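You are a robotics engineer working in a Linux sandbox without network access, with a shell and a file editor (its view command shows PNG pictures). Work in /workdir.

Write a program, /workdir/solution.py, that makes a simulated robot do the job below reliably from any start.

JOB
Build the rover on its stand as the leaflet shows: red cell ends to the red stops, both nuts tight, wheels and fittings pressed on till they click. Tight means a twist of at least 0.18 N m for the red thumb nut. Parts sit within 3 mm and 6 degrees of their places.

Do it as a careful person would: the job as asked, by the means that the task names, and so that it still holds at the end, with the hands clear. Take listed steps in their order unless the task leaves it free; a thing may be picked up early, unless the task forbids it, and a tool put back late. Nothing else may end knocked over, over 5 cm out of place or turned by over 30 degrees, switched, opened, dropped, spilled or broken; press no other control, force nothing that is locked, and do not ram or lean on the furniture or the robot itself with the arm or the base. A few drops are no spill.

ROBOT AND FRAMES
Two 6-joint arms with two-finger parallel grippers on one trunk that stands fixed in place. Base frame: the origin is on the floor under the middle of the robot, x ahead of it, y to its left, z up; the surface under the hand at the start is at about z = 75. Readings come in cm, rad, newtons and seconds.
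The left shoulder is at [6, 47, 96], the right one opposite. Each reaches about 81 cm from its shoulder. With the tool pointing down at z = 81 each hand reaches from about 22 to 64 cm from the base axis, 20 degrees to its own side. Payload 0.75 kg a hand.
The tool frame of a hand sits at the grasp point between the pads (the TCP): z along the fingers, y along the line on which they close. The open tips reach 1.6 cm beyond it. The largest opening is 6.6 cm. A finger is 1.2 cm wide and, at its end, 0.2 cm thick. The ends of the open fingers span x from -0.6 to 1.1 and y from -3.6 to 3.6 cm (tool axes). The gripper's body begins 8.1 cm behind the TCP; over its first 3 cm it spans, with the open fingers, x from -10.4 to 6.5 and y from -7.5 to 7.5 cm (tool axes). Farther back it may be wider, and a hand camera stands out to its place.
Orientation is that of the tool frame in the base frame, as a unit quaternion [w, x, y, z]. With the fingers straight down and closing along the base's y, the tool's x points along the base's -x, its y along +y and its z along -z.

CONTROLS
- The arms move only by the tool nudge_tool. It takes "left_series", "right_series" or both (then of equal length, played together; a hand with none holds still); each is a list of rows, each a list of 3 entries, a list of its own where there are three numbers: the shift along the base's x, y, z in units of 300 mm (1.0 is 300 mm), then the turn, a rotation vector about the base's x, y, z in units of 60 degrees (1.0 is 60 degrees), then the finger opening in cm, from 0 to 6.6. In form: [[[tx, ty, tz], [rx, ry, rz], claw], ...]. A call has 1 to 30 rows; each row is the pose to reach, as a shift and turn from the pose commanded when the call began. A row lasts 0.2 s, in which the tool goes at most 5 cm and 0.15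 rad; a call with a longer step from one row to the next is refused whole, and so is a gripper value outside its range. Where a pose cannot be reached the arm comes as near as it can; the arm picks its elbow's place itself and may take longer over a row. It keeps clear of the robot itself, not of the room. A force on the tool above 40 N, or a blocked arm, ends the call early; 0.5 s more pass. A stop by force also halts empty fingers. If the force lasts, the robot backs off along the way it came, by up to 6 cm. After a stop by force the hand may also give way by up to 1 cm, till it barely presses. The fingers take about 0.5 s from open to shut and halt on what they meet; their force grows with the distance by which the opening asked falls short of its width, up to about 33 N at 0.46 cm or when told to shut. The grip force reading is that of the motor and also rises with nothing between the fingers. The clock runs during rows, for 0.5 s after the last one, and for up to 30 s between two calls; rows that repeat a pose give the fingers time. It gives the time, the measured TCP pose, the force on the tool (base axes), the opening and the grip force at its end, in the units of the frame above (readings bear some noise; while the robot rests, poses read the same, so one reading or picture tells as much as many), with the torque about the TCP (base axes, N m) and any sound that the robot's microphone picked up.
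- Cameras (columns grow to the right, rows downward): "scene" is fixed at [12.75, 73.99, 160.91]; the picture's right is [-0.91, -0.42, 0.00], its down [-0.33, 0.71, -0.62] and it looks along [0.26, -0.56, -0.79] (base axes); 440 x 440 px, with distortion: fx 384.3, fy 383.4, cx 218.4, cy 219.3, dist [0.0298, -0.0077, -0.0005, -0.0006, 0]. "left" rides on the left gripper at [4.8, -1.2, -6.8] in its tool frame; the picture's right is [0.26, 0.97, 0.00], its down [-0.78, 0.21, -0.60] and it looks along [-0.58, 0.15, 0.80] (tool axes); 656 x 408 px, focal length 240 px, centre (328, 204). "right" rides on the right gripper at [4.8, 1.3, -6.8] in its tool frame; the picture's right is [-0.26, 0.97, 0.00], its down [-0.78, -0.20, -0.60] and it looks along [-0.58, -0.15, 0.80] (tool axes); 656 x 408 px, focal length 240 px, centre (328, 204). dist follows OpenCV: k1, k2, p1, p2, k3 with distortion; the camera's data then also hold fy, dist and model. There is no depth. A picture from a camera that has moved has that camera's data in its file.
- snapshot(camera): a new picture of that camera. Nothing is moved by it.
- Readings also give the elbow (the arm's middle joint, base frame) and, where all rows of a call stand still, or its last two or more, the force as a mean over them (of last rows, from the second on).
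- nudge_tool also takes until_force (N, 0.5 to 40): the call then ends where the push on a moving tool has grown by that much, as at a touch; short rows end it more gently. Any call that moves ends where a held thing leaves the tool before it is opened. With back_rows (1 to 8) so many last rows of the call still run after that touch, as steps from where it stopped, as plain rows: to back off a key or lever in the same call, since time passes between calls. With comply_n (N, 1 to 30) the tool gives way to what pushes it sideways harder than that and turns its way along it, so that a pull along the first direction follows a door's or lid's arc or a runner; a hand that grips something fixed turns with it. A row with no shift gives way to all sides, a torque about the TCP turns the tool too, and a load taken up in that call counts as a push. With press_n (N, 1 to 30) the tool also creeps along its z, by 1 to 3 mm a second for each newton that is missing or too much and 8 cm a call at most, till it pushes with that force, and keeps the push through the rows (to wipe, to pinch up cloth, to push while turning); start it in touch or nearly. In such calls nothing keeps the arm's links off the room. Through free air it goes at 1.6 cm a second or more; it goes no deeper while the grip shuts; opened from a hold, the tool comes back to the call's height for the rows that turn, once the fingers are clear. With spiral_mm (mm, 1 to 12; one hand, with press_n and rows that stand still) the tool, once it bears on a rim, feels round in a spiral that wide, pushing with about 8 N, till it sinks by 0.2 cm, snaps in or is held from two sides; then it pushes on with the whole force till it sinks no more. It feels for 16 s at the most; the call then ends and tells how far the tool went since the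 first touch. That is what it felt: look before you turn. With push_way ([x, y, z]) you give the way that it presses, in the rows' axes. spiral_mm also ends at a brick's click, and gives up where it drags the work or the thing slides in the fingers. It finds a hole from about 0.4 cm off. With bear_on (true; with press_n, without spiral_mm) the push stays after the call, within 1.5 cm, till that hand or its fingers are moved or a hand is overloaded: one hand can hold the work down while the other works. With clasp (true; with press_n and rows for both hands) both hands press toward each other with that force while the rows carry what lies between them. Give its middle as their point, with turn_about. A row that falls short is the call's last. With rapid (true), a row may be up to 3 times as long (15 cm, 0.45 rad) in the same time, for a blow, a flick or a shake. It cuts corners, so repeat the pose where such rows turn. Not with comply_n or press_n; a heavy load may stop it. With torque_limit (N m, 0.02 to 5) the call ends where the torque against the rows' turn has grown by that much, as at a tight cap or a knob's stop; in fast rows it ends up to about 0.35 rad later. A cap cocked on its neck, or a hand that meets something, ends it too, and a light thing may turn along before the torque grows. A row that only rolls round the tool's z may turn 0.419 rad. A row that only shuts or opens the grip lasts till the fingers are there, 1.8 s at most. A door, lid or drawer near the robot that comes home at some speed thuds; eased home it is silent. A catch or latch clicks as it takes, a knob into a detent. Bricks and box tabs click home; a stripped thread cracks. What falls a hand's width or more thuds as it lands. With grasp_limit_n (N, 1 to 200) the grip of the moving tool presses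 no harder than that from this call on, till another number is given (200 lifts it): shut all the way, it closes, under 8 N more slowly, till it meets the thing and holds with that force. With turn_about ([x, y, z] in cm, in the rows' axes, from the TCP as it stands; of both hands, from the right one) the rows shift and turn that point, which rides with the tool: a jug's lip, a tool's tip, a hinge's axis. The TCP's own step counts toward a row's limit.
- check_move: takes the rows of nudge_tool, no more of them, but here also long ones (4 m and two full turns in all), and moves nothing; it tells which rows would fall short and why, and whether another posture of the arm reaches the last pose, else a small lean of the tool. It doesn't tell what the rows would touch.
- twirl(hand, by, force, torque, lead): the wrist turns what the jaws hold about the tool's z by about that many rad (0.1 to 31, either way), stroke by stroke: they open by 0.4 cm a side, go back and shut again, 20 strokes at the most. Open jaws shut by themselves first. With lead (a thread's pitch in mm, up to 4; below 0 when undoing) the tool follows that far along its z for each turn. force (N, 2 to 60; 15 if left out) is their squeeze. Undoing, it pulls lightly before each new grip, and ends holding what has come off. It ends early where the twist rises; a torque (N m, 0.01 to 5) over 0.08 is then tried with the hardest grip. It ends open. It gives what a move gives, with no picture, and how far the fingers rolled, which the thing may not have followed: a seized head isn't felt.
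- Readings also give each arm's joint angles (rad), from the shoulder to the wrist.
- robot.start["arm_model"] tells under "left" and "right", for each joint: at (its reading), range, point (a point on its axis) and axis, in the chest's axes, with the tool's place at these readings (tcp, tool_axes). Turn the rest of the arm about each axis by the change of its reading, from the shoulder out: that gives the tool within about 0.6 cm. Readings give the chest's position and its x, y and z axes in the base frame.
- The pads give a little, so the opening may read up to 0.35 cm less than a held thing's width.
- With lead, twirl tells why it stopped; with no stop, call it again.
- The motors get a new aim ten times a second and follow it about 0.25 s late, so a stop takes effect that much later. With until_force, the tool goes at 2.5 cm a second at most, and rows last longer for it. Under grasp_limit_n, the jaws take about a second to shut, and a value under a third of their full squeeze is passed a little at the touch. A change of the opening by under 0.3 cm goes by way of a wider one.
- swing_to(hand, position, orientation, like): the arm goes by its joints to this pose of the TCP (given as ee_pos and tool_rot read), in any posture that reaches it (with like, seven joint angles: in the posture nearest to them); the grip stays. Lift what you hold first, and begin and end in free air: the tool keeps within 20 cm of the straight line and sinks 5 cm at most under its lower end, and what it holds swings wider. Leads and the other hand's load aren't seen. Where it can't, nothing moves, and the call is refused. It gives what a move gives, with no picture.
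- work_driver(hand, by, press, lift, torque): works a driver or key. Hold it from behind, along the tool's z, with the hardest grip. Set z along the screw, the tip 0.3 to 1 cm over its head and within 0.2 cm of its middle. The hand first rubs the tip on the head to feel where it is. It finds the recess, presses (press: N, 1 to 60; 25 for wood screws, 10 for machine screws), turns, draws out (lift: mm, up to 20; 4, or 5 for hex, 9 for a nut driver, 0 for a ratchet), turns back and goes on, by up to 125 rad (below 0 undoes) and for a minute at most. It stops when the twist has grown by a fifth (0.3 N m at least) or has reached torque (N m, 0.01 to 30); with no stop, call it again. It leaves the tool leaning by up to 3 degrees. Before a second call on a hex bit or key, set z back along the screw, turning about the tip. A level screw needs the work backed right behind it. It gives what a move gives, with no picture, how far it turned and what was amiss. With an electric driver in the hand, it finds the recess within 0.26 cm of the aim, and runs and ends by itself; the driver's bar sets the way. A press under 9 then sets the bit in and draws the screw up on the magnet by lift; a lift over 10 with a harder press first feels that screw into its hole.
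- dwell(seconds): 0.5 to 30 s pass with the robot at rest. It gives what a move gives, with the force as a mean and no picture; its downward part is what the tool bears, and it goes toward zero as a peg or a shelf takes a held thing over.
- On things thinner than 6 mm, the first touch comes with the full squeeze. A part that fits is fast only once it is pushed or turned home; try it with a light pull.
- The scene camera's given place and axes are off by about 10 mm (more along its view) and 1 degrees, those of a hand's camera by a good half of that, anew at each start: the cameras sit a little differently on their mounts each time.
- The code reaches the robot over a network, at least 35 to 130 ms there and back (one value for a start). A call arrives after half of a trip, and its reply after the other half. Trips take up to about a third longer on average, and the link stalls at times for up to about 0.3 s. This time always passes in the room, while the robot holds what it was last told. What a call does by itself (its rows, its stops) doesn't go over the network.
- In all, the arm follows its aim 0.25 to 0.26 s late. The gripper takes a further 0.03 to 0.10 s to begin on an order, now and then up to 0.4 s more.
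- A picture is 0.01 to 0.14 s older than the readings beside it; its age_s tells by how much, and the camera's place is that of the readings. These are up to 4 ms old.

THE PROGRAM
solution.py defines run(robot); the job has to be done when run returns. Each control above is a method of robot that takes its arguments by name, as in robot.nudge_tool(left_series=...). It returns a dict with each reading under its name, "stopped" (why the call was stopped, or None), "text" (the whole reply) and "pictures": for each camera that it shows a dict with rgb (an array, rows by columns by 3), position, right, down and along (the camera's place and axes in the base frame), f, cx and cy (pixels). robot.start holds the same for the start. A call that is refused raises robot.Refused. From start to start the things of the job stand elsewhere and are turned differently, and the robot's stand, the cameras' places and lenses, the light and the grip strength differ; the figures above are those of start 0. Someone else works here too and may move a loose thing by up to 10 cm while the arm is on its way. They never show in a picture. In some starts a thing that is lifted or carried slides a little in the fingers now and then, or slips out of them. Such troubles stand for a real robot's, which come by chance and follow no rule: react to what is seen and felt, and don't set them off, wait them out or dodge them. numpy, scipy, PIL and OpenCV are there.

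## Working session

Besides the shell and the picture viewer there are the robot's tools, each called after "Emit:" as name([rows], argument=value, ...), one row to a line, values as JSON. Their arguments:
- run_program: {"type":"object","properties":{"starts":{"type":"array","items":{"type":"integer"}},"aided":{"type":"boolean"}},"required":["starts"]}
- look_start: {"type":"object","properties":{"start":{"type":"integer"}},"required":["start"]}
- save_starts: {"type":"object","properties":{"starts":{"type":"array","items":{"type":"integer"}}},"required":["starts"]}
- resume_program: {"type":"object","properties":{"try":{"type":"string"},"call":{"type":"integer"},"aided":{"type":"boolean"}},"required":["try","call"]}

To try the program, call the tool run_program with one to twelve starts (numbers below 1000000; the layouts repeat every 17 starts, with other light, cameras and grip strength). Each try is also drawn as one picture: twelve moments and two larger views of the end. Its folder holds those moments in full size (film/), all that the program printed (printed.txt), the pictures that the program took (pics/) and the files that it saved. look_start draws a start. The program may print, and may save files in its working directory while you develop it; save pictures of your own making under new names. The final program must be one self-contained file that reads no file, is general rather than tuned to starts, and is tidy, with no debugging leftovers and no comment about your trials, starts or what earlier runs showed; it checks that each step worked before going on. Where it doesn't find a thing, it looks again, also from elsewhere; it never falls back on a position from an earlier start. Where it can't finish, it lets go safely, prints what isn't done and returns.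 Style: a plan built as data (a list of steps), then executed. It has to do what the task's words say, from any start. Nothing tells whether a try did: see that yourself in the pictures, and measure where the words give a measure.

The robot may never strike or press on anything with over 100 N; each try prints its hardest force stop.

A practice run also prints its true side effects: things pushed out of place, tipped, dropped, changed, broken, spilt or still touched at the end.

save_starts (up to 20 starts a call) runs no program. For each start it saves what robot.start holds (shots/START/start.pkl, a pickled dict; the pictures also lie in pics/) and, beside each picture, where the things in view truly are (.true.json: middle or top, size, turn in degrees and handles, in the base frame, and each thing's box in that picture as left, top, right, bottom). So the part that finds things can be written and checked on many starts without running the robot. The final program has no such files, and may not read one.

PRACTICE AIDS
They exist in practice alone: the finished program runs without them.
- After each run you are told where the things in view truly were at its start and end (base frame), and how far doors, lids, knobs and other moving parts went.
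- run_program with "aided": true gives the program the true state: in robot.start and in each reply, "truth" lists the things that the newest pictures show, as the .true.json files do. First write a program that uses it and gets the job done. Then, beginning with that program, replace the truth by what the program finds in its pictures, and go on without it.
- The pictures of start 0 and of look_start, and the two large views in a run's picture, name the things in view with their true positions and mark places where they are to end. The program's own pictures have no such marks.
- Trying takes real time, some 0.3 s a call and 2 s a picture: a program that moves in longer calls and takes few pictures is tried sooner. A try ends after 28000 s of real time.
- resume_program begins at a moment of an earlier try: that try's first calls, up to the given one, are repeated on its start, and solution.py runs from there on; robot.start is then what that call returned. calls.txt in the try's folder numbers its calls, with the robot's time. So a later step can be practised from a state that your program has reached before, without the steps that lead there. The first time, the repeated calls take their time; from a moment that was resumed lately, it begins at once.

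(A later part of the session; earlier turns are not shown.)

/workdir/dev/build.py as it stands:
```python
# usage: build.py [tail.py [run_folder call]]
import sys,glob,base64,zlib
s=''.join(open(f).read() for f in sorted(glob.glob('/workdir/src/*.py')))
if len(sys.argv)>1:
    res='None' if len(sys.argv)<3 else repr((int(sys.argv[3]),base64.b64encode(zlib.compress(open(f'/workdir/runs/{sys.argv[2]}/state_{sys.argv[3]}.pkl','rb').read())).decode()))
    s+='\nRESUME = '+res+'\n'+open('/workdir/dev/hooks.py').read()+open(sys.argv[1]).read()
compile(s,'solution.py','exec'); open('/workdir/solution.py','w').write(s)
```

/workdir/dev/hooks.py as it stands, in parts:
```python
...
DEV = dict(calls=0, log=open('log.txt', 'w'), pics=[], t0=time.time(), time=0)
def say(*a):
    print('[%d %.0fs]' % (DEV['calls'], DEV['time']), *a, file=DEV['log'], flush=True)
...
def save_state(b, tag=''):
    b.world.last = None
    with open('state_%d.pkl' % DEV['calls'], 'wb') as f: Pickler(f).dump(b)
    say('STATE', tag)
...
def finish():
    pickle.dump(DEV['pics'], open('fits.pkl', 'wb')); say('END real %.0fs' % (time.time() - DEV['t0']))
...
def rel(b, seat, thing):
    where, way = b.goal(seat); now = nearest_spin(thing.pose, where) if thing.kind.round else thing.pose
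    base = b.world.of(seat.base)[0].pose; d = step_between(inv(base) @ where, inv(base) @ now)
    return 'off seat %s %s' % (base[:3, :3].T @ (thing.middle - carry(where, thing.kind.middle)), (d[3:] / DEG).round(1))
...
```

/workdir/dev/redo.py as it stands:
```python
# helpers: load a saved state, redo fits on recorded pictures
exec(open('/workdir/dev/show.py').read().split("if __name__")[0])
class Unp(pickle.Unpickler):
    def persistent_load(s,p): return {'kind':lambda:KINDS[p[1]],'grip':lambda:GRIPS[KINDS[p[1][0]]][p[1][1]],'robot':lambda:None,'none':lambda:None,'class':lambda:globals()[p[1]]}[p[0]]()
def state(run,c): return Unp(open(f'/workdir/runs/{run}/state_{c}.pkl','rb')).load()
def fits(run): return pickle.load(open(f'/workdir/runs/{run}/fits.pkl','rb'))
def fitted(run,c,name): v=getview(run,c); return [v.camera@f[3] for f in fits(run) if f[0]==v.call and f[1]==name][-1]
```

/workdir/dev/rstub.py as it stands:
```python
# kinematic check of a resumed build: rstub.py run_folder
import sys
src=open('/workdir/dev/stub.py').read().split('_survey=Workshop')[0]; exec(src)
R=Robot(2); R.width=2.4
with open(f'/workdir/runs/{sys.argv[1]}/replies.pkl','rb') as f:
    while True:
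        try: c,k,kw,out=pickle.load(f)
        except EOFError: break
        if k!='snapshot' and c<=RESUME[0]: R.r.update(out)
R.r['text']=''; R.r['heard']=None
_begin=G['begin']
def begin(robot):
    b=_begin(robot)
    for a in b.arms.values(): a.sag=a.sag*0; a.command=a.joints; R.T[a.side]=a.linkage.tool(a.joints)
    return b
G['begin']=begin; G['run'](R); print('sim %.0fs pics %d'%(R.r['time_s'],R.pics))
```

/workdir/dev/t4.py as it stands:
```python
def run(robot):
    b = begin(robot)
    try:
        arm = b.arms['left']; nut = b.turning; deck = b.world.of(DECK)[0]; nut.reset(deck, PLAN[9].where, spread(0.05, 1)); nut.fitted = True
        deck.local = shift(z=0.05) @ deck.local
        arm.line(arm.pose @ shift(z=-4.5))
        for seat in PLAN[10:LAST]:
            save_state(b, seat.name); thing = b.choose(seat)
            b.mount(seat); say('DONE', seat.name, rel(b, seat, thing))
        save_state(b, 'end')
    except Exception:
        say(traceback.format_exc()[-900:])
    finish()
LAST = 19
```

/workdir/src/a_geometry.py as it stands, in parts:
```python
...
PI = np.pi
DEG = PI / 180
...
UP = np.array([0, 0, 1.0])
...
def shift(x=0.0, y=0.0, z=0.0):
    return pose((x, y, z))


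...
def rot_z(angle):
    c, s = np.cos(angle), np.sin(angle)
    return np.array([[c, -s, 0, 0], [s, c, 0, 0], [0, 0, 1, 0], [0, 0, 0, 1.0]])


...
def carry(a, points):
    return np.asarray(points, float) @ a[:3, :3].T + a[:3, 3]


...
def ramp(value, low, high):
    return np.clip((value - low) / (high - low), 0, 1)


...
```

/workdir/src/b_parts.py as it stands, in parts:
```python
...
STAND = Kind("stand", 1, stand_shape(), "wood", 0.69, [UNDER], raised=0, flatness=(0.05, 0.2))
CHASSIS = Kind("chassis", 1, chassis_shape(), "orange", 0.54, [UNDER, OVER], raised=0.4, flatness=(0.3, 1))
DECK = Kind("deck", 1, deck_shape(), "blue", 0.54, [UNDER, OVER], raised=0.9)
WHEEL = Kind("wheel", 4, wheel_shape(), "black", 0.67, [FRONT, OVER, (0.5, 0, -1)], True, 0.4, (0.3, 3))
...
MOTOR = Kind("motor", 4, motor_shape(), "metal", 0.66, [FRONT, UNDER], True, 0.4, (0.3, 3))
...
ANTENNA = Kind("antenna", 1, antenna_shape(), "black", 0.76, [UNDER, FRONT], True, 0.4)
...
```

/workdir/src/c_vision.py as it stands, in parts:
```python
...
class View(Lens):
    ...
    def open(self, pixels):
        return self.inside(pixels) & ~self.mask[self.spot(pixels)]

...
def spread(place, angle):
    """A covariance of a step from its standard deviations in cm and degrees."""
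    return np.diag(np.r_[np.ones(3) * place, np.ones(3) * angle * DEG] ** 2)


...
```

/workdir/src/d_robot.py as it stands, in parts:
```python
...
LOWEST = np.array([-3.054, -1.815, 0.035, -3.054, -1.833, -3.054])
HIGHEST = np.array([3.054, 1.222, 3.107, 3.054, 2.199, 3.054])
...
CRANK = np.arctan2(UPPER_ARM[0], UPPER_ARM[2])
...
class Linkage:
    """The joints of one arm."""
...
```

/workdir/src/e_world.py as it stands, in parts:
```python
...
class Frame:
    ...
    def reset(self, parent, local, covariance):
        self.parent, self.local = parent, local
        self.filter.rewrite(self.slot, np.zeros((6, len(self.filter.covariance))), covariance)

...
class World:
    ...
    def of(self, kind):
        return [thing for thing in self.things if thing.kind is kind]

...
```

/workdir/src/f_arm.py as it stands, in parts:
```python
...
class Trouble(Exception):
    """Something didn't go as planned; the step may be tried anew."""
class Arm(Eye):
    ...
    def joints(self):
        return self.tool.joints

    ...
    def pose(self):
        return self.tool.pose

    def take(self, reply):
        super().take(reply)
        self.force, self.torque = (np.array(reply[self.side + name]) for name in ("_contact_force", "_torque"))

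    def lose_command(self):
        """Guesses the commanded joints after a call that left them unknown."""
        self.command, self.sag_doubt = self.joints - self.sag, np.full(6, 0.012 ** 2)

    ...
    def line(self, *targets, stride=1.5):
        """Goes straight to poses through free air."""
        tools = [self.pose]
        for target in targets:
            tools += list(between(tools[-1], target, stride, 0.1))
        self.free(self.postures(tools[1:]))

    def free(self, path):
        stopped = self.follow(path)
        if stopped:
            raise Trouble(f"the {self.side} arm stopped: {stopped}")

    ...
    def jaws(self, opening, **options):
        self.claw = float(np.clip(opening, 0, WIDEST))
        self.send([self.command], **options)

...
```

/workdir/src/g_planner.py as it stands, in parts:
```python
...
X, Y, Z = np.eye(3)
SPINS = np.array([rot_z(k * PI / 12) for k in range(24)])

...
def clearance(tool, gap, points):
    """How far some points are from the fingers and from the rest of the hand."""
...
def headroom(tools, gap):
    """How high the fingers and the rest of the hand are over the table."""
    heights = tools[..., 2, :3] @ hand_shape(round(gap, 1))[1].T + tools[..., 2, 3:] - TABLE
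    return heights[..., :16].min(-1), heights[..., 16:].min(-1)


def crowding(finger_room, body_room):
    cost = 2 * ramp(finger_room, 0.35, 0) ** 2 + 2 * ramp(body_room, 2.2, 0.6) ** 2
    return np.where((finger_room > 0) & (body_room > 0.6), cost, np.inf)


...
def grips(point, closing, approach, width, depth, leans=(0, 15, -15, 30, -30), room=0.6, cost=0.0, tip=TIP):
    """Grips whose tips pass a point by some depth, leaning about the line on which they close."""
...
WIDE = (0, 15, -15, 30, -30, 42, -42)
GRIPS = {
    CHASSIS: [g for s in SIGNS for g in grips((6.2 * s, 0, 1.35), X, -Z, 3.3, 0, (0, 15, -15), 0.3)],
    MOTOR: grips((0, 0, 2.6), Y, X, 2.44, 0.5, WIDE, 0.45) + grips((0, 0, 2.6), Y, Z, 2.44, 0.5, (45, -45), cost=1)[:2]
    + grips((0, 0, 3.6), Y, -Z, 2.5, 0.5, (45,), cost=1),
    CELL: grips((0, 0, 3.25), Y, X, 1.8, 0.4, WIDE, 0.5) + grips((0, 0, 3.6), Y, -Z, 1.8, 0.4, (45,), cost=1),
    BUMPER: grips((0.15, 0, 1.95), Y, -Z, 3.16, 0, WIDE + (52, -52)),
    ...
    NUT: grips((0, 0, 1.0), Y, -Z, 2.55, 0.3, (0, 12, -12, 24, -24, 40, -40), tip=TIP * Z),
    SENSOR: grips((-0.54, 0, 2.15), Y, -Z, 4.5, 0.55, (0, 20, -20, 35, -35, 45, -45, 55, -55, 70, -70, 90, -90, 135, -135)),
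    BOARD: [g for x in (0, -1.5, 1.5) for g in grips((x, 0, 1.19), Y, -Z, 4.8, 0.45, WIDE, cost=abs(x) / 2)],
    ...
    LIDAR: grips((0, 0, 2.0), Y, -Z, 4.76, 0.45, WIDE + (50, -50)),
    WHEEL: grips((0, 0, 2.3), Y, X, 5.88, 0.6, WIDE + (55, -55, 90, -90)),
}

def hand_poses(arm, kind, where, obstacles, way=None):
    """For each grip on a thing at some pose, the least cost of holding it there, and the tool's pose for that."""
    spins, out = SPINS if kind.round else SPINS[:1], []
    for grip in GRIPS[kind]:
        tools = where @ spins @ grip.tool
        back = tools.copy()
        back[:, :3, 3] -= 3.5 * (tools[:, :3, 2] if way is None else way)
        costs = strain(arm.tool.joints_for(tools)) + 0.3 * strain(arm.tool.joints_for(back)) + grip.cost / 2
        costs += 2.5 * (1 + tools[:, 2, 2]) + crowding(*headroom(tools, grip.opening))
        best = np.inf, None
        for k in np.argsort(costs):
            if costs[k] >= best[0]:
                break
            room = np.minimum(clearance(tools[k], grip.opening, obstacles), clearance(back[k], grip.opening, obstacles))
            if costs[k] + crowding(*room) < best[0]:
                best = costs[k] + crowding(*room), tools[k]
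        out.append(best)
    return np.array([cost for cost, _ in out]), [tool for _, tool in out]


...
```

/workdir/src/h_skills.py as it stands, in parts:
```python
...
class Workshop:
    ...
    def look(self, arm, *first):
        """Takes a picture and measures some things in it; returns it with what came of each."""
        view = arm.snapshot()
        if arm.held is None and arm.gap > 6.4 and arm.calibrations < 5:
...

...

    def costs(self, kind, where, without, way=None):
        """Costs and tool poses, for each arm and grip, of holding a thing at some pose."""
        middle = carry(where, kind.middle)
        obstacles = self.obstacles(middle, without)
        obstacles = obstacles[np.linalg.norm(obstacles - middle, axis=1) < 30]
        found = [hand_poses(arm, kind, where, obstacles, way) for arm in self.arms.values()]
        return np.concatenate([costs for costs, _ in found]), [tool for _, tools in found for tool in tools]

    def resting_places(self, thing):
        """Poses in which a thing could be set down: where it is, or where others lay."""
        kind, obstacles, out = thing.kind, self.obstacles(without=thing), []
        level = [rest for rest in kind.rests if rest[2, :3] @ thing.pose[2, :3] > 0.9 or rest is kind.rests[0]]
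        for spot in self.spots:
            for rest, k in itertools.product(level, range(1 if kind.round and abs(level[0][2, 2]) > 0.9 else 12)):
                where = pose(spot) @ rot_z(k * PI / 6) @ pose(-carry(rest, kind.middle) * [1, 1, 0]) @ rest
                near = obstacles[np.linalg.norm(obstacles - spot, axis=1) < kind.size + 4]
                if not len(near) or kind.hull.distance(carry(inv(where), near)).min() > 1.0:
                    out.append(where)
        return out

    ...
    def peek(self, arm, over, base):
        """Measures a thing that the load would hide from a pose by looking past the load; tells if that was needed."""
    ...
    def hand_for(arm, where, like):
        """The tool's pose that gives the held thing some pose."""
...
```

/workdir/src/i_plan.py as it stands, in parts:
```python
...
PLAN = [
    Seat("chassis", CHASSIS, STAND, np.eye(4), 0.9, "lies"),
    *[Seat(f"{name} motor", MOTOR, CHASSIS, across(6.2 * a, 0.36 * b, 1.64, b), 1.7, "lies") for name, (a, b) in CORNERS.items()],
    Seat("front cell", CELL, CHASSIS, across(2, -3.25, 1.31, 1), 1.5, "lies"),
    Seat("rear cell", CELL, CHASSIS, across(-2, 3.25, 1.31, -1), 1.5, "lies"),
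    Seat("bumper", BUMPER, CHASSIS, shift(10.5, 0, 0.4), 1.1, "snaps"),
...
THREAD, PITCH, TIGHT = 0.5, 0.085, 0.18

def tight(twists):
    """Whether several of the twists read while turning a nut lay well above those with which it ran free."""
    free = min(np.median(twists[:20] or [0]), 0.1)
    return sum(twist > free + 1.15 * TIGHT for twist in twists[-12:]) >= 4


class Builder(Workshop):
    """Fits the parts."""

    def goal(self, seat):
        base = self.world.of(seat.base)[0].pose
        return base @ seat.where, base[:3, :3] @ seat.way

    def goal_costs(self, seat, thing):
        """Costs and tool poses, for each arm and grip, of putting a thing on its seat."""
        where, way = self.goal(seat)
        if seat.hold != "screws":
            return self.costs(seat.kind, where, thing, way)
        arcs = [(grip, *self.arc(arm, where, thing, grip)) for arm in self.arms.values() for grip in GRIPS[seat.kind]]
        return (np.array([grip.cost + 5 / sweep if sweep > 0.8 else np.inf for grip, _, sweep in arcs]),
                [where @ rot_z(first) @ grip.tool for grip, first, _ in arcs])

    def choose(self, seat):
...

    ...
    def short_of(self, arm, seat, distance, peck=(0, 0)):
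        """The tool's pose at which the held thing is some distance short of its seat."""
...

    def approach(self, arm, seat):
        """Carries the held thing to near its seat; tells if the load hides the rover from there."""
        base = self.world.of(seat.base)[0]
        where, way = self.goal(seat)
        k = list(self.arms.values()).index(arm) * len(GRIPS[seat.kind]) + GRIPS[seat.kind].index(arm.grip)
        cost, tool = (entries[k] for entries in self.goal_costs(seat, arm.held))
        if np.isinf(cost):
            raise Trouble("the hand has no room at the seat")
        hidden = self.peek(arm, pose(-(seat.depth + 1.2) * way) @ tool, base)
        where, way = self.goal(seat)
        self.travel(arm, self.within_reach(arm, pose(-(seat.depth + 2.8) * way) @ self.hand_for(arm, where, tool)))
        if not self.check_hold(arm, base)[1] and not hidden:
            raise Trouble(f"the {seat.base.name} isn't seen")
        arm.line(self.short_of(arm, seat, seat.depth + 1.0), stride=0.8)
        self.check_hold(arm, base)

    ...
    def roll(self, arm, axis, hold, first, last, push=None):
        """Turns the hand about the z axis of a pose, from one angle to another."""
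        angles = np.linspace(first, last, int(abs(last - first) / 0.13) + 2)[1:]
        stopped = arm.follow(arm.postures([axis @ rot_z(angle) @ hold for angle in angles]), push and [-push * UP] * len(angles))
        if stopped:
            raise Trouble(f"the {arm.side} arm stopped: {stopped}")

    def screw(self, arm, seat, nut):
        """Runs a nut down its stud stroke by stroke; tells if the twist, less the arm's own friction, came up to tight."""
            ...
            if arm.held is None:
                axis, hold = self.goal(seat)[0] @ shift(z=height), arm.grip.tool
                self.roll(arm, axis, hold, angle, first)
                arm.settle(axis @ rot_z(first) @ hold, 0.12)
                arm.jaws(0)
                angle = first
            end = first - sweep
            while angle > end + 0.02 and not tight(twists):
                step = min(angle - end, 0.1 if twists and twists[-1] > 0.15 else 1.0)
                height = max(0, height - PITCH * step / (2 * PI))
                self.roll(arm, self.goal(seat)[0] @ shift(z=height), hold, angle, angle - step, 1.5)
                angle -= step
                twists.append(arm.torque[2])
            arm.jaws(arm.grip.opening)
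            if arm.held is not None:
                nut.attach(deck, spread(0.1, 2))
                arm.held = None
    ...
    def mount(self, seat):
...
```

View /workdir/v.png

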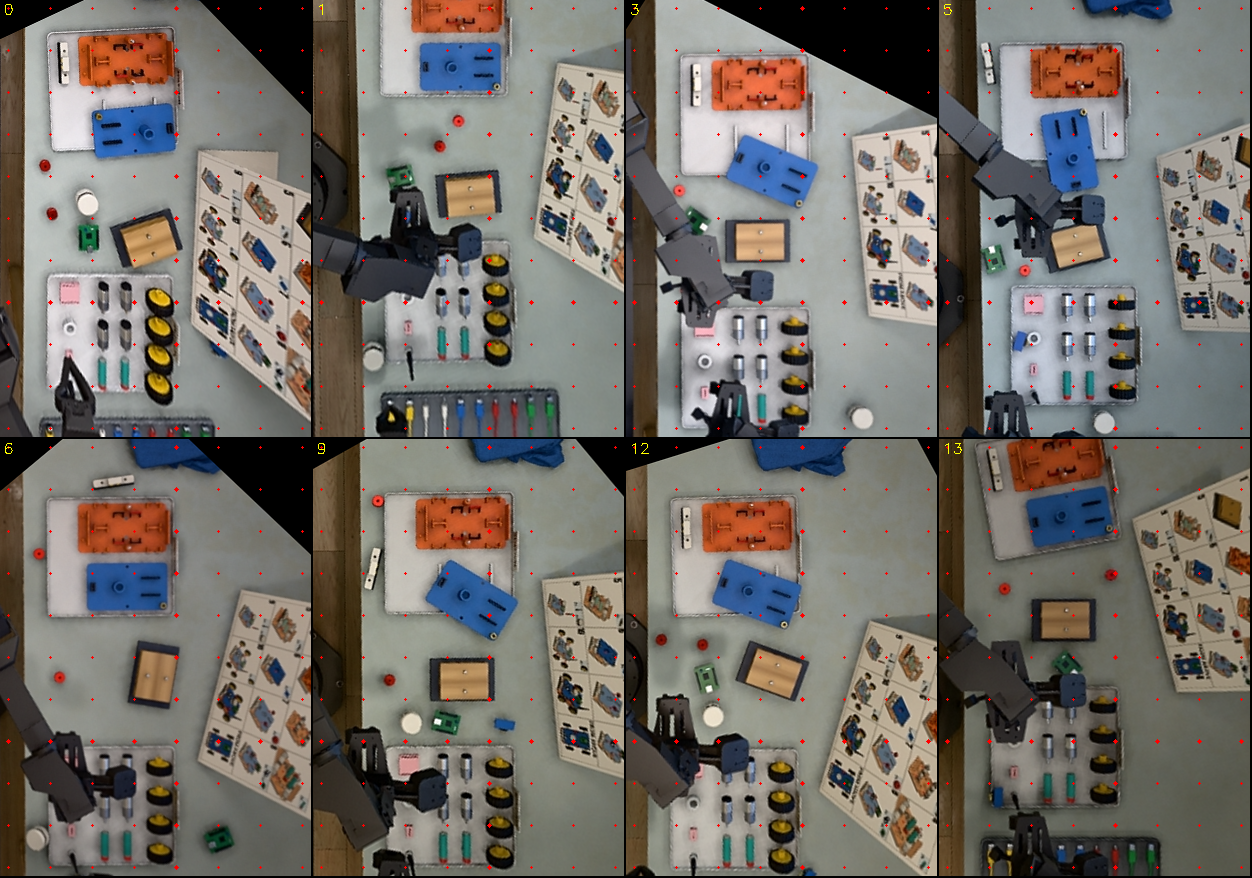

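```bash
cd /workdir; cat > dev/feas.py <<'EOF'
exec(open('/workdir/dev/redo.py').read())
L=Linkage('left')
def rover(upto):
    P={CHASSIS:np.eye(4),STAND:np.eye(4)}; pts=[STAND.fine]
    for s in PLAN[:upto]:
        w=P[s.base]@s.where; P[s.kind]=w; pts.append(carry(w,s.kind.fine))
    s=PLAN[upto]; return np.concatenate(pts),P[s.base]@s.where
def options(i):
    s=PLAN[i]; pts,w=rover(i); k=s.kind; out=[]
    if k is WHEEL: G=grips((0,0,2.3),Y,X,5.88,0.35,range(-60,61,6))
    if k is MOTOR: G=[g for z in (2.0,2.6) for g in grips((0,0,z),Y,X,2.44,0.35,range(-48,49,8),0.4)]
    if k not in (WHEEL,MOTOR): G=GRIPS[k]
    for g in G:
        for a in (range(0,360,6) if k.round else [0]):
            t=w@rot_z(a*DEG)@g.tool
            if t[2,2]>-0.2: continue
            b=pose(-(s.depth+0.6)*s.way)@t; f,h=headroom(shift(z=77.75)@t,g.opening)
            if f<0.1 or h<0.4: continue
            c=np.minimum(clearance(t,g.opening,pts),clearance(b,g.opening,pts))
            if c[0]>0.05 and c[1]>0: out.append((min(c[1],h),t,b))
    return np.array([o[0] for o in out]),np.array([o[1] for o in out]),np.array([o[2] for o in out])
def best(O,r,front):
    W=pose(L.shoulder*[1,1,0]+77.75*UP)@rot_z(-0.6)@shift(r)@rot_z(front*DEG); ok=np.ones(len(O[0]),bool)
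    for T in O[1:]:
        q=L.joints(W@T); ok&=(q[:,2]-CRANK>0.25)&(np.minimum(q-LOWEST,HIGHEST-q).min(1)>0.1)&(q[:,4]>0.2)
    return O[0][ok].max(initial=-1)
if __name__=='__main__':
    OP={i:options(i) for i in (1,2,3,4,7,11,12,13,14,15,16,17,18)}; pickle.dump(OP,open('/tmp/op.pkl','wb'))
    for title,idx in (('wheels',(15,16,17,18)),('motors',(1,2,3,4)),('bumper',(7,)),('fittings',(12,13,14))):
        print(title,'   ',' '.join('%4d'%f for f in range(-180,180,15)))
        for r in (42,46,50,52,54,56,58): print('%9d '%r,' '.join('%4.1f'%min(best(OP[i],r,f) for i in idx) for f in range(-180,180,15)))
EOF
time python dev/feas.py
```

```text
wheels     -180 -165 -150 -135 -120 -105  -90  -75  -60  -45  -30  -15    0   15   30   45   60   75   90  105  120  135  150  165
       42   2.5  2.5  2.5  2.4  1.9  1.5  1.5  1.7  2.3  2.5  2.5  2.5  2.5  2.5  2.5  2.5  2.5  2.5  2.5  2.5  2.5  2.5  2.5  2.5
       46   2.5  2.5  2.0  1.5  1.2  0.8  0.8  1.0  1.7  2.2  2.5  2.5  2.5  2.5  2.5  2.5  2.5  2.5  2.5  2.5  2.5  2.5  2.5  2.5
       50   2.5  2.0  1.5  0.8  0.4 -1.0 -1.0  0.2  0.4  0.9  1.6  2.5  2.5  2.5  1.6  0.8  0.4  1.1  1.7  1.3  1.3  1.3  1.6  2.4
       52   2.4  1.9  1.0  0.6 -1.0 -1.0 -1.0 -1.0 -1.0  0.3  1.0  2.1  2.5  2.1  1.0  0.3 -1.0  0.2  1.1  1.0  1.0  1.0  1.0  1.9
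       54   2.4  1.5  0.6 -1.0 -1.0 -1.0 -1.0 -1.0 -1.0 -1.0  0.9  1.5  2.5  1.6  0.8 -1.0 -1.0 -1.0  0.3 -1.0 -1.0 -1.0  0.5  1.5
       56   2.0  1.0  0.3 -1.0 -1.0 -1.0 -1.0 -1.0 -1.0 -1.0  0.3  1.0  2.5  1.1  0.3 -1.0 -1.0 -1.0 -1.0 -1.0 -1.0 -1.0  0.3  1.0
       58   1.5  0.6 -1.0 -1.0 -1.0 -1.0 -1.0 -1.0 -1.0 -1.0 -1.0  0.9  2.1  0.8 -1.0 -1.0 -1.0 -1.0 -1.0 -1.0 -1.0 -1.0 -1.0  0.5
motors     -180 -165 -150 -135 -120 -105  -90  -75  -60  -45  -30  -15    0   15   30   45   60   75   90  105  120  135  150  165
       42   2.5  2.5  2.5  2.5  2.5  2.5  2.5  2.5  2.5  2.5  2.5  2.5  2.5  2.5  2.5  2.5  2.5  2.5  2.5  2.5  2.5  2.5  2.5  2.5
       46   2.5  2.5  2.5  2.5  2.5  2.5  2.5  2.5  2.5  2.5  2.5  2.5  2.5  2.5  2.5  2.5  2.5  2.5  2.5  2.5  2.5  2.5  2.5  2.5
       50   2.5  2.5  2.5  2.5  2.5  2.5  2.5  2.5  2.5  2.5  2.5  2.5  2.5  2.5  2.5  2.5  2.5  2.5  2.5  2.5  2.5  2.5  2.5  2.5
       52   2.5  2.5  2.5  2.5  2.5  2.5  2.5  2.5  2.5  2.5  2.5  2.5  2.5  2.5  2.5  2.5  2.5  2.5  2.5  2.5  2.5  2.5  2.5  2.5
       54   2.5  2.5  2.5  2.5  2.5  2.5  2.5  2.5  2.5  2.5  2.5  2.5  2.5  2.5  2.5  2.5  2.5  2.5  2.5  2.5  2.5  2.5  2.5  2.5
       56   2.4  2.5  2.5  2.5  2.5  2.5  2.5  2.5  2.5  2.5  2.5  2.5  2.4  2.5  2.5  2.5  2.5  2.5  2.5  2.5  2.5  2.5  2.5  2.5
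       58   2.1  2.1  2.5  2.5  2.5  2.5  2.5  2.5  2.5  2.5  2.5  2.2  2.1  2.1  2.5  2.5  2.5  2.5  2.5  2.5  2.5  2.5  2.4  2.2
bumper     -180 -165 -150 -135 -120 -105  -90  -75  -60  -45  -30  -15    0   15   30   45   60   75   90  105  120  135  150  165
       42   2.5  2.5  2.5  2.5  2.5  2.5  2.5  2.5  2.5  2.5  2.5  2.5  2.5  2.5  2.5  2.5  2.5  2.5  2.5  2.5  2.5  2.5  2.5  2.5
       46   2.5  2.5  2.5  2.5  2.5  2.5  2.5  2.5  2.5  2.5  2.5  2.5  2.5  2.5  2.5  2.5  2.5  2.5  2.5  2.5  2.5  2.5  2.5  2.5
       50   2.5  2.5  2.5  2.5  2.5  2.5  2.5  2.5  2.5  2.5  2.5  2.5  2.5  2.5  2.5  2.5  2.5  2.5  2.5  2.5  2.5  2.5  2.5  2.5
       52   2.5  2.5  2.5  2.5  2.5  2.5  2.5  2.5  2.5  2.5  2.5  2.5  2.5  2.5  2.5  2.5  2.5  2.5  2.5  2.5  2.5  2.5  2.5  2.5
       54   2.5  2.5  2.5  2.5  2.5  2.5  2.5  2.5  2.5  2.5  2.5  2.5  2.5  2.5  2.5  2.5  2.5  2.5  2.5  2.5  2.5  2.5  2.5  2.5
       56   2.5  2.5  2.5  2.5  2.5  2.5  2.5  2.5  2.5 -1.0 -1.0 -1.0 -1.0 -1.0 -1.0 -1.0  2.5  2.5  2.5  2.5  2.5  2.5  2.5  2.5
       58   2.5  2.5  2.5  2.5  2.5  2.5  2.5  2.5 -1.0 -1.0 -1.0 -1.0 -1.0 -1.0 -1.0 -1.0 -1.0  2.5  2.5  2.5  2.5  2.5  2.5  2.5
fittings     -180 -165 -150 -135 -120 -105  -90  -75  -60  -45  -30  -15    0   15   30   45   60   75   90  105  120  135  150  165
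       42   2.5  2.5  2.5  2.5  2.5  2.5  2.5  2.5  2.5  2.5  2.5  2.5  2.5  2.5  2.5  2.5  2.5  2.5  2.5  2.5  2.5  2.5  2.5  2.5
       46   2.5  2.5  2.5  2.5  2.5  2.5  2.5  2.5  2.5  2.5  2.5  2.5  2.5  2.5  2.5  2.5  2.5  2.5  2.5  2.5  2.5  2.5  2.5  2.5
       50   2.5  2.5  2.5  2.5  2.5  2.5  2.5  2.5  2.5  2.5  2.5  2.5  2.5  2.5  2.5  2.5  2.5  2.5  2.5  2.5  2.5  2.5  2.5  2.5
       52   2.5  2.5  2.5  2.5  2.5  2.5  2.5  2.5  2.5  2.5  2.5  2.5  2.5  2.5  2.5  2.5  2.5  2.5  2.5  2.5  2.5  2.5  2.5  2.5
       54   2.5  2.5  2.5  2.5  2.5  2.5  2.5  2.5  2.5  2.5  2.5  2.5  2.5  2.5  2.5  2.5  2.5  2.5  2.5  2.5  2.5  2.5  2.5  2.5
       56   2.5  2.5  2.5  2.5  2.5  2.5  2.5  2.5  2.5  2.5  2.5  2.5  2.5  2.5  2.5  2.5  2.5  2.5  2.5  2.5  2.5  2.5  2.5  2.5
       58   2.5  2.5  2.5  2.5  2.5  2.5  2.5  2.5  2.5  2.5  2.5  2.5  2.5  2.5  2.5  2.5  2.5  2.5  2.5  2.5  2.5  2.5  2.5  2.5
real	0m47.985s
user	1m32.490s
sys	0m0.362s
```

```bash
cd /workdir; python - <<'EOF'
p='src/g_planner.py'; s=open(p).read()
s=s.replace("SPINS = np.array([rot_z(k * PI / 12) for k in range(24)])","SPINS = np.array([rot_z(k * PI / 20) for k in range(40)])")
s=s.replace("WHEEL: grips((0, 0, 2.3), Y, X, 5.88, 0.6, WIDE + (55, -55, 90, -90)),","WHEEL: grips((0, 0, 2.3), Y, X, 5.88, 0.4, (0, 8, -8, 15, -15, 22, -22, 30, -30, 42, -42, 55, -55, 90, -90)),")
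s=s.replace("(0, 20, -20, 35, -35, 45, -45, 55, -55, 70, -70, 90, -90, 135, -135))","(0, 20, -20, 35, -35, 45, -45, 50, -50, 55, -55, 70, -70, 90, -90, -110, 135, -135), 0.45)")
s=s.replace('''def hand_poses(arm, kind, where, obstacles, way=None):
    """For each grip on a thing at some pose, the least cost of holding it there, and the tool's pose for that."""''','''def hand_poses(arm, kind, where, obstacles, run_up=None):
    """For each grip on a thing at some pose, the least cost of holding it there, and the tool's pose for that."""''')
s=s.replace("back[:, :3, 3] -= 3.5 * (tools[:, :3, 2] if way is None else way)","back[:, :3, 3] -= 3.5 * tools[:, :3, 2] if run_up is None else run_up")
s=s.replace("2 * ramp(body_room, 2.2, 0.6) ** 2\n    return np.where((finger_room > 0) & (body_room > 0.6), cost, np.inf)","3 * ramp(body_room, 2.2, 0.4) ** 2\n    return np.where((finger_room > 0) & (body_room > 0.4), cost, np.inf)")
open(p,'w').write(s)
p='src/h_skills.py'; s=open(p).read()
s=s.replace("def costs(self, kind, where, without, way=None):","def costs(self, kind, where, without, run_up=None):").replace("hand_poses(arm, kind, where, obstacles, way)","hand_poses(arm, kind, where, obstacles, run_up)")
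open(p,'w').write(s)
p='src/i_plan.py'; s=open(p).read()
s=s.replace("return self.costs(seat.kind, where, thing, way)","return self.costs(seat.kind, where, thing, (seat.depth + 0.7) * way)")
s=s.replace("hidden = self.peek(arm, pose(-(seat.depth + 1.2) * way) @ tool, base)","hidden = self.peek(arm, pose(-(seat.depth + 0.7) * way) @ tool, base)")
s=s.replace("pose(-(seat.depth + 2.8) * way) @ self.hand_for(arm, where, tool)","pose(2.2 * UP - (seat.depth + 0.7) * way) @ self.hand_for(arm, where, tool)")
s=s.replace("self.short_of(arm, seat, seat.depth + 1.0), stride=0.8","self.short_of(arm, seat, seat.depth + 0.7), stride=0.8")
open(p,'w').write(s)
EOF
sed -i 's/for seat in PLAN\[10:LAST\]:/for seat in PLAN[10:11] + PLAN[12:LAST]:/' dev/t4.py
python dev/build.py dev/t4.py 023_start2 476 && time python dev/rstub.py 023_start2; grep -v "settled\|jaws\|bore\|misfit\|roll\|enter\|STATE" /tmp/stub/log.txt | cut -c1-160
```

```text
sim 1364s pics 92
[477 772s] route nut [34.69 13.78 75.72] left grip 5 lean 13 relay None
[573 969s] screw True
[575 970s] DONE right nut off seat [0. 0. 0.] [0. 0. 0.]
[575 970s] route board [34.82  6.92 76.04] left grip 2 lean 15 relay None
[598 996s] press_home False
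[602 999s] DONE board off seat [ 0.   -0.   -0.46] [-0. -0. -0.]
[602 999s] route antenna [ 35.03 -21.17  79.31] right grip 2 lean 15 relay [42.56 -0.63 75.4 ]
[619 1031s] route antenna [42.56 -0.63 79.6 ] left grip 3 lean 15 relay None
[644 1060s] press_home False
[648 1063s] DONE antenna off seat [ 0.   -0.   -0.46] [ 0.  0. -0.]
[648 1063s] route lidar [ 41.91 -26.98  77.03] right grip 2 lean 14 relay [42.56 -0.63 75.4 ]
[664 1092s] route lidar [42.56 -0.63 77.05] left grip 3 lean 15 relay None
[687 1121s] press_home False
[691 1124s] DONE scanner off seat [-0.    0.   -0.46] [-0. -0.  0.]
[691 1124s] route wheel [55.02  0.79 78.31] left grip 5 lean 37 relay None
[716 1152s] press_home False
[720 1155s] DONE front left wheel off seat [-0.   -0.46 -0.  ] [-0. -0.  0.]
[720 1155s] route wheel [55.07 -5.92 78.29] right grip 2 lean 25 relay [44.27 -0.63 78.33]
[736 1184s] route wheel [42.56 -0.63 78.08] left grip 1 lean 18 relay None
[762 1218s] press_home False
[766 1221s] DONE front right wheel off seat [-0.    0.46  0.  ] [ 0. -0.  0.]
[766 1221s] route wheel [ 55.11 -12.62  78.37] right grip 2 lean 14 relay [44.27 -0.63 78.33]
[782 1249s] route wheel [42.56 -0.63 78.08] left grip 6 lean 17 relay None
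[811 1286s] press_home False
[815 1289s] DONE rear left wheel off seat [ 0.   -0.46  0.  ] [-0. -0. -0.]
[815 1289s] route wheel [ 55.12 -19.35  78.3 ] right grip 0 lean 9 relay [44.27 -0.63 78.33]
[831 1319s] route wheel [42.56 -0.63 78.08] left grip 0 lean 18 relay None
[861 1361s] press_home False
[865 1364s] DONE rear right wheel off seat [ 0.    0.46 -0.  ] [-0.  0. -0.]
[865 1364s] END real 18s
real	0m19.418s
user	0m21.142s
sys	0m0.087s
```

```bash
cd /workdir; python - <<'EOF'
p='src/h_skills.py'; s=open(p).read()
s=s.replace('''        level = [rest for rest in kind.rests if rest[2, :3] @ thing.pose[2, :3] > 0.9 or rest is kind.rests[0]]
        for spot in self.spots:
            for rest, k in itertools.product(level, range(1 if kind.round and abs(level[0][2, 2]) > 0.9 else 12)):
''','''        steady = kind.rests[kind is ANTENNA:]
        level = [rest for rest in steady if rest[2, :3] @ thing.pose[2, :3] > 0.9 or rest is steady[0]]
        for spot, rest in itertools.product(self.spots, level):
            for k in range(1 if kind.round and abs(rest[2, 2]) > 0.9 else 12):
''')
open(p,'w').write(s)
EOF
python dev/build.py dev/t4.py 023_start2 476 && time python dev/rstub.py 023_start2; grep "route ant\|END\|Err\|Troub" /tmp/stub/log.txt | cut -c1-160
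```

```text
sim 1368s pics 91
[602 999s] route antenna [ 35.03 -21.17  79.31] right grip 15 lean 55 relay [47.01 -0.63 75.97]
[619 1030s] route antenna [42.56 -0.63 75.72] left grip 14 lean 35 relay None
[864 1368s] END real 20s
real	0m21.177s
user	0m22.644s
sys	0m0.121s
```

Emit:
resume_program(try="023_start2", call=476)

```text
start 2: the program ran to its end; ended at 1000 s after 114 calls; force stops 0; side effects: none; picture: runs/025_start2/film.png
truly, at the start (base frame, cm): build stand middle [47.5, 20.0, 76.8], turned -90.0 degrees; orange chassis middle [47.4, 56.3, 77.4], turned -90.0 degrees; blue deck middle [50.6, 37.6, 77.7], turned -158.0 degrees; gear motor middle [48.1, -0.7, 76.6], turned -172.0 degrees; gear motor middle [48.1, -9.9, 76.6], turned -172.0 degrees; gear motor middle [42.7, -0.7, 76.6], turned -172.0 degrees; gear motor middle [42.7, -9.9, 76.6], turned -172.0 degrees; teal cell middle [48.1, -18.9, 76.3], turned -160.0 degrees; teal cell middle [42.7, -18.9, 76.3], turned -160.0 degrees; rover wheel middle [55.1, 0.8, 78.4], turned -103.0 degrees; rover wheel middle [55.1, -5.9, 78.4], turned -103.0 degrees; rover wheel middle [55.1, -12.6, 78.4], turned -103.0 degrees; rover wheel middle [55.1, -19.3, 78.4], turned -103.0 degrees; red thumb nut middle [28.1, 31.3, 75.8], turned -119.0 degrees; red thumb nut middle [34.9, 13.8, 75.8], turned 72.0 degrees; white bumper middle [32.1, 53.9, 76.7], turned -105.0 degrees
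truly, at the end (base frame, cm): orange chassis middle [46.5, 19.9, 79.8], turned -90.0 degrees; blue deck middle [47.5, 19.9, 82.2], turned -90.0 degrees; gear motor middle [41.3, 23.5, 79.5], turned 0.0 degrees; gear motor middle [53.6, 23.6, 79.4], turned 0.0 degrees; gear motor middle [41.3, 16.2, 79.4], turned -180.0 degrees; gear motor middle [53.7, 16.3, 79.5], turned -179.0 degrees; rover wheel middle [55.7, 0.5, 78.4], turned -179.0 degrees; rover wheel middle [55.6, -6.2, 78.4], turned 1.0 degrees; rover wheel middle [55.7, -12.8, 78.4], turned 2.0 degrees; rover wheel middle [55.9, -19.5, 78.4], turned -176.0 degrees; red thumb nut middle [47.5, 15.2, 81.9], turned 61.0 degrees; red thumb nut middle [47.5, 24.6, 81.9], turned -36.0 degrees; white bumper middle [36.7, 19.8, 79.6], turned -90.0 degrees; green rover board middle [35.0, 7.0, 76.1], turned -91.0 degrees; round laser scanner middle [41.9, -26.9, 76.9], turned -95.0 degrees; blue sonar sensor middle [43.1, 9.7, 75.7], turned 47.0 degrees
```

```bash
cd /workdir; grep -v "settled\|see .* True\|jaws\|bore\|roll" runs/025_start2/log.txt | cut -c1-170 | tail -70; grep roll runs/025_start2/log.txt | awk '{printf "%s:%s ", $4, $6}'
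```

```text
[477 772s] STATE right nut
[477 772s] route nut [34.69 13.78 75.72] left grip 5 lean 13 relay None
[500 808s]   misfit 0.47 0.03 0.7 off seat [ 0.02 -0.01  0.47] [-0.7 -0.1 -0. ]
[500 808s] enter (0, 0) True
[590 1000s]    ! nudge_tool stopped in row 6 (left hand): the held thing left the tool; the commanded pose is now the measured one ['stopped in row 6 (left hand): the hel
[590 1000s] ution.py", line 2068, in run
    b.mount(seat); say('DONE', seat.name, rel(b, seat, thing))
    ~~~~~~~^^^^^^
  File "solution.py", line 1967, in mount
    self.screw(arm, seat, thing)
    ~~~~~~~~~~^^^^^^^^^^^^^^^^^^
  File "solution.py", line 2005, in new
    out = old(self, *a, **k); after(self, out, *a, **k); return out
  File "solution.py", line 1945, in screw
    ~~~~~~~~~^^^^^^^^^^^^^^^^^^^^^^^^^^^^^^^^^^^^^^^^^^^^^^^^^^^^^^^^^^^^^^^^^^^^^^^^^^^
  File "solution.py", line 2005, in new
    out = old(self, *a, **k); after(self, out, *a, **k); return out
    raise Trouble(f"the {arm.side} arm stopped: {stopped}")
<run_path>.Trouble: the left arm stopped: stopped in row 6 (left hand): the held thing left the tool; the commanded pose is now the measured one

[590 1000s] END real 305s
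-57:0.12 -57:0.12 -57:0.09 -57:0.09 -57:0.05 -51:0.05 336:-0.06 -57:0.08 -57:0.10 -57:0.06 -57:0.09 -57:0.05 -50:0.03 336:-0.04 -57:0.11 -57:0.09 -57:0.06 -57:0.03 -57:0.05 -50:0.05 336:-0.01 -57:0.10 -57:0.11 -57:0.07 -57:0.06 -57:0.09 -50:0.06 336:-0.01 -57:0.04 -57:0.11 -57:0.08 -57:0.05 -57:0.10 -50:0.04 336:0.01 -57:0.07 -57:0.06 -57:0.07 -57:0.02 -57:0.08 -50:0.05 336:-0.06 -57:0.07 -57:0.09 -57:0.19 -6:0.25 -6:0.28 -6:0.41 -6:0.40 -6:0.24 -6:0.36 -6:0.28 -6:0.12 shift(z=height),:angle, 1925,:roll 
```

```bash
cd /workdir; python - <<'EOF'
p='src/i_plan.py'; s=open(p).read()
old=s[s.index("def tight("):s.index("class Builder")]
new='''def surplus(twists):
    """The latest twists read while turning a nut, less those with which it ran free."""
    return np.array(twists[-15:]) - min(np.median(twists[:12] or [0]), 0.09)


def tight(twists):
    return (surplus(twists) > 1.1 * TIGHT).sum() >= 3


'''
s=s.replace(old,new)
s=s.replace('''        if stopped:
            raise Trouble(f"the {arm.side} arm stopped: {stopped}")

    def screw''','''        if stopped and not (push and "left the tool" in stopped and arm.gap > 2):
            raise Trouble(f"the {arm.side} arm stopped: {stopped}")

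    def screw''')
s=s.replace("step = min(angle - end, 0.1 if twists and twists[-1] > 0.15 else 1.0)","step = min(angle - end, 0.1 if (surplus(twists)[-4:] > 0.09).any() else 0.8)")
open(p,'w').write(s)
EOF
cat > dev/t4.py <<'EOF'
def run(robot):
    b = begin(robot)
    try:
        arm = b.arms['left']; deck = b.world.of(DECK)[0]
        nut = b.choose(PLAN[10]); nut.reset(deck, PLAN[10].where, spread(0.05, 1)); nut.fitted = nut.taken = True
        arm.take(robot.start); arm.lose_command(); DEV['calls'] = 589
        arm.jaws(3.6); arm.line(arm.pose @ shift(z=-4.5)); b.look(arm, deck)
        for seat in PLAN[12:LAST]:
            save_state(b, seat.name); thing = b.choose(seat)
            b.mount(seat); say('DONE', seat.name, rel(b, seat, thing))
        save_state(b, 'end')
    except Exception:
        say(traceback.format_exc()[-900:])
    finish()
LAST = 19
EOF
tail -3 runs/025_start2/calls.txt; python dev/build.py dev/t4.py 025_start2 477 && sed -i 's/c<=RESUME\[0\]/c<=(int(sys.argv[2]) if sys.argv[2:] else RESUME[0])/; s/^R.r\[.text.\]=.*/R.r["text"]=""; R.r["heard"]=None; R.start={**R.start,**R.r}/' dev/rstub.py && sed -i 's/a.command=a.joints; R.T\[a.side\]=a.linkage.tool(a.joints)/a.command=a.joints; R.T[a.side]=a.linkage.tool(np.delete(R.r[a.side+"_joint angles"],2))/' dev/rstub.py && python dev/rstub.py 025_start2 589;  grep "route\|END\|Err\|Troub" /tmp/stub/log.txt | cut -c1-160 | tail -4
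```

```text
588 996.8 s nudge_tool
589 997.8 s nudge_tool
590 999.5 s nudge_tool
sim 1396s pics 78
[797 1280s] route wheel [42.56 -0.63 78.07] left grip 6 lean 17 relay None
[830 1320s] route wheel [ 55.12 -19.35  78.3 ] right grip 0 lean 9 relay [44.27 -0.63 78.33]
[846 1350s] route wheel [42.56 -0.63 78.07] left grip 0 lean 18 relay None
[880 1396s] END real 15s
```

```bash
cd /workdir; ls; wc -l src/*.py; cat dev/t4.py; ls runs | tail -5
```

```text
dev
g
leaf0.png
leaf1.png
leaf2.png
pics
runs
sc_a.png
sc_b.png
shots
solution.py
src
start0
sv
v.png
v2.png
   255 src/a_geometry.py
   145 src/b_parts.py
   323 src/c_vision.py
    81 src/d_robot.py
   388 src/e_world.py
   138 src/f_arm.py
   136 src/g_planner.py
   306 src/h_skills.py
   212 src/i_plan.py
  1984 total
def run(robot):
    b = begin(robot)
    try:
        arm = b.arms['left']; deck = b.world.of(DECK)[0]
        nut = b.choose(PLAN[10]); nut.reset(deck, PLAN[10].where, spread(0.05, 1)); nut.fitted = nut.taken = True
        arm.take(robot.start); arm.lose_command(); DEV['calls'] = 589
        arm.jaws(3.6); arm.line(arm.pose @ shift(z=-4.5)); b.look(arm, deck)
        for seat in PLAN[12:LAST]:
            save_state(b, seat.name); thing = b.choose(seat)
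            b.mount(seat); say('DONE', seat.name, rel(b, seat, thing))
        save_state(b, 'end')
    except Exception:
        say(traceback.format_exc()[-900:])
    finish()
LAST = 19
021_start2
022_start2
023_start2
024_start2
025_start2
```

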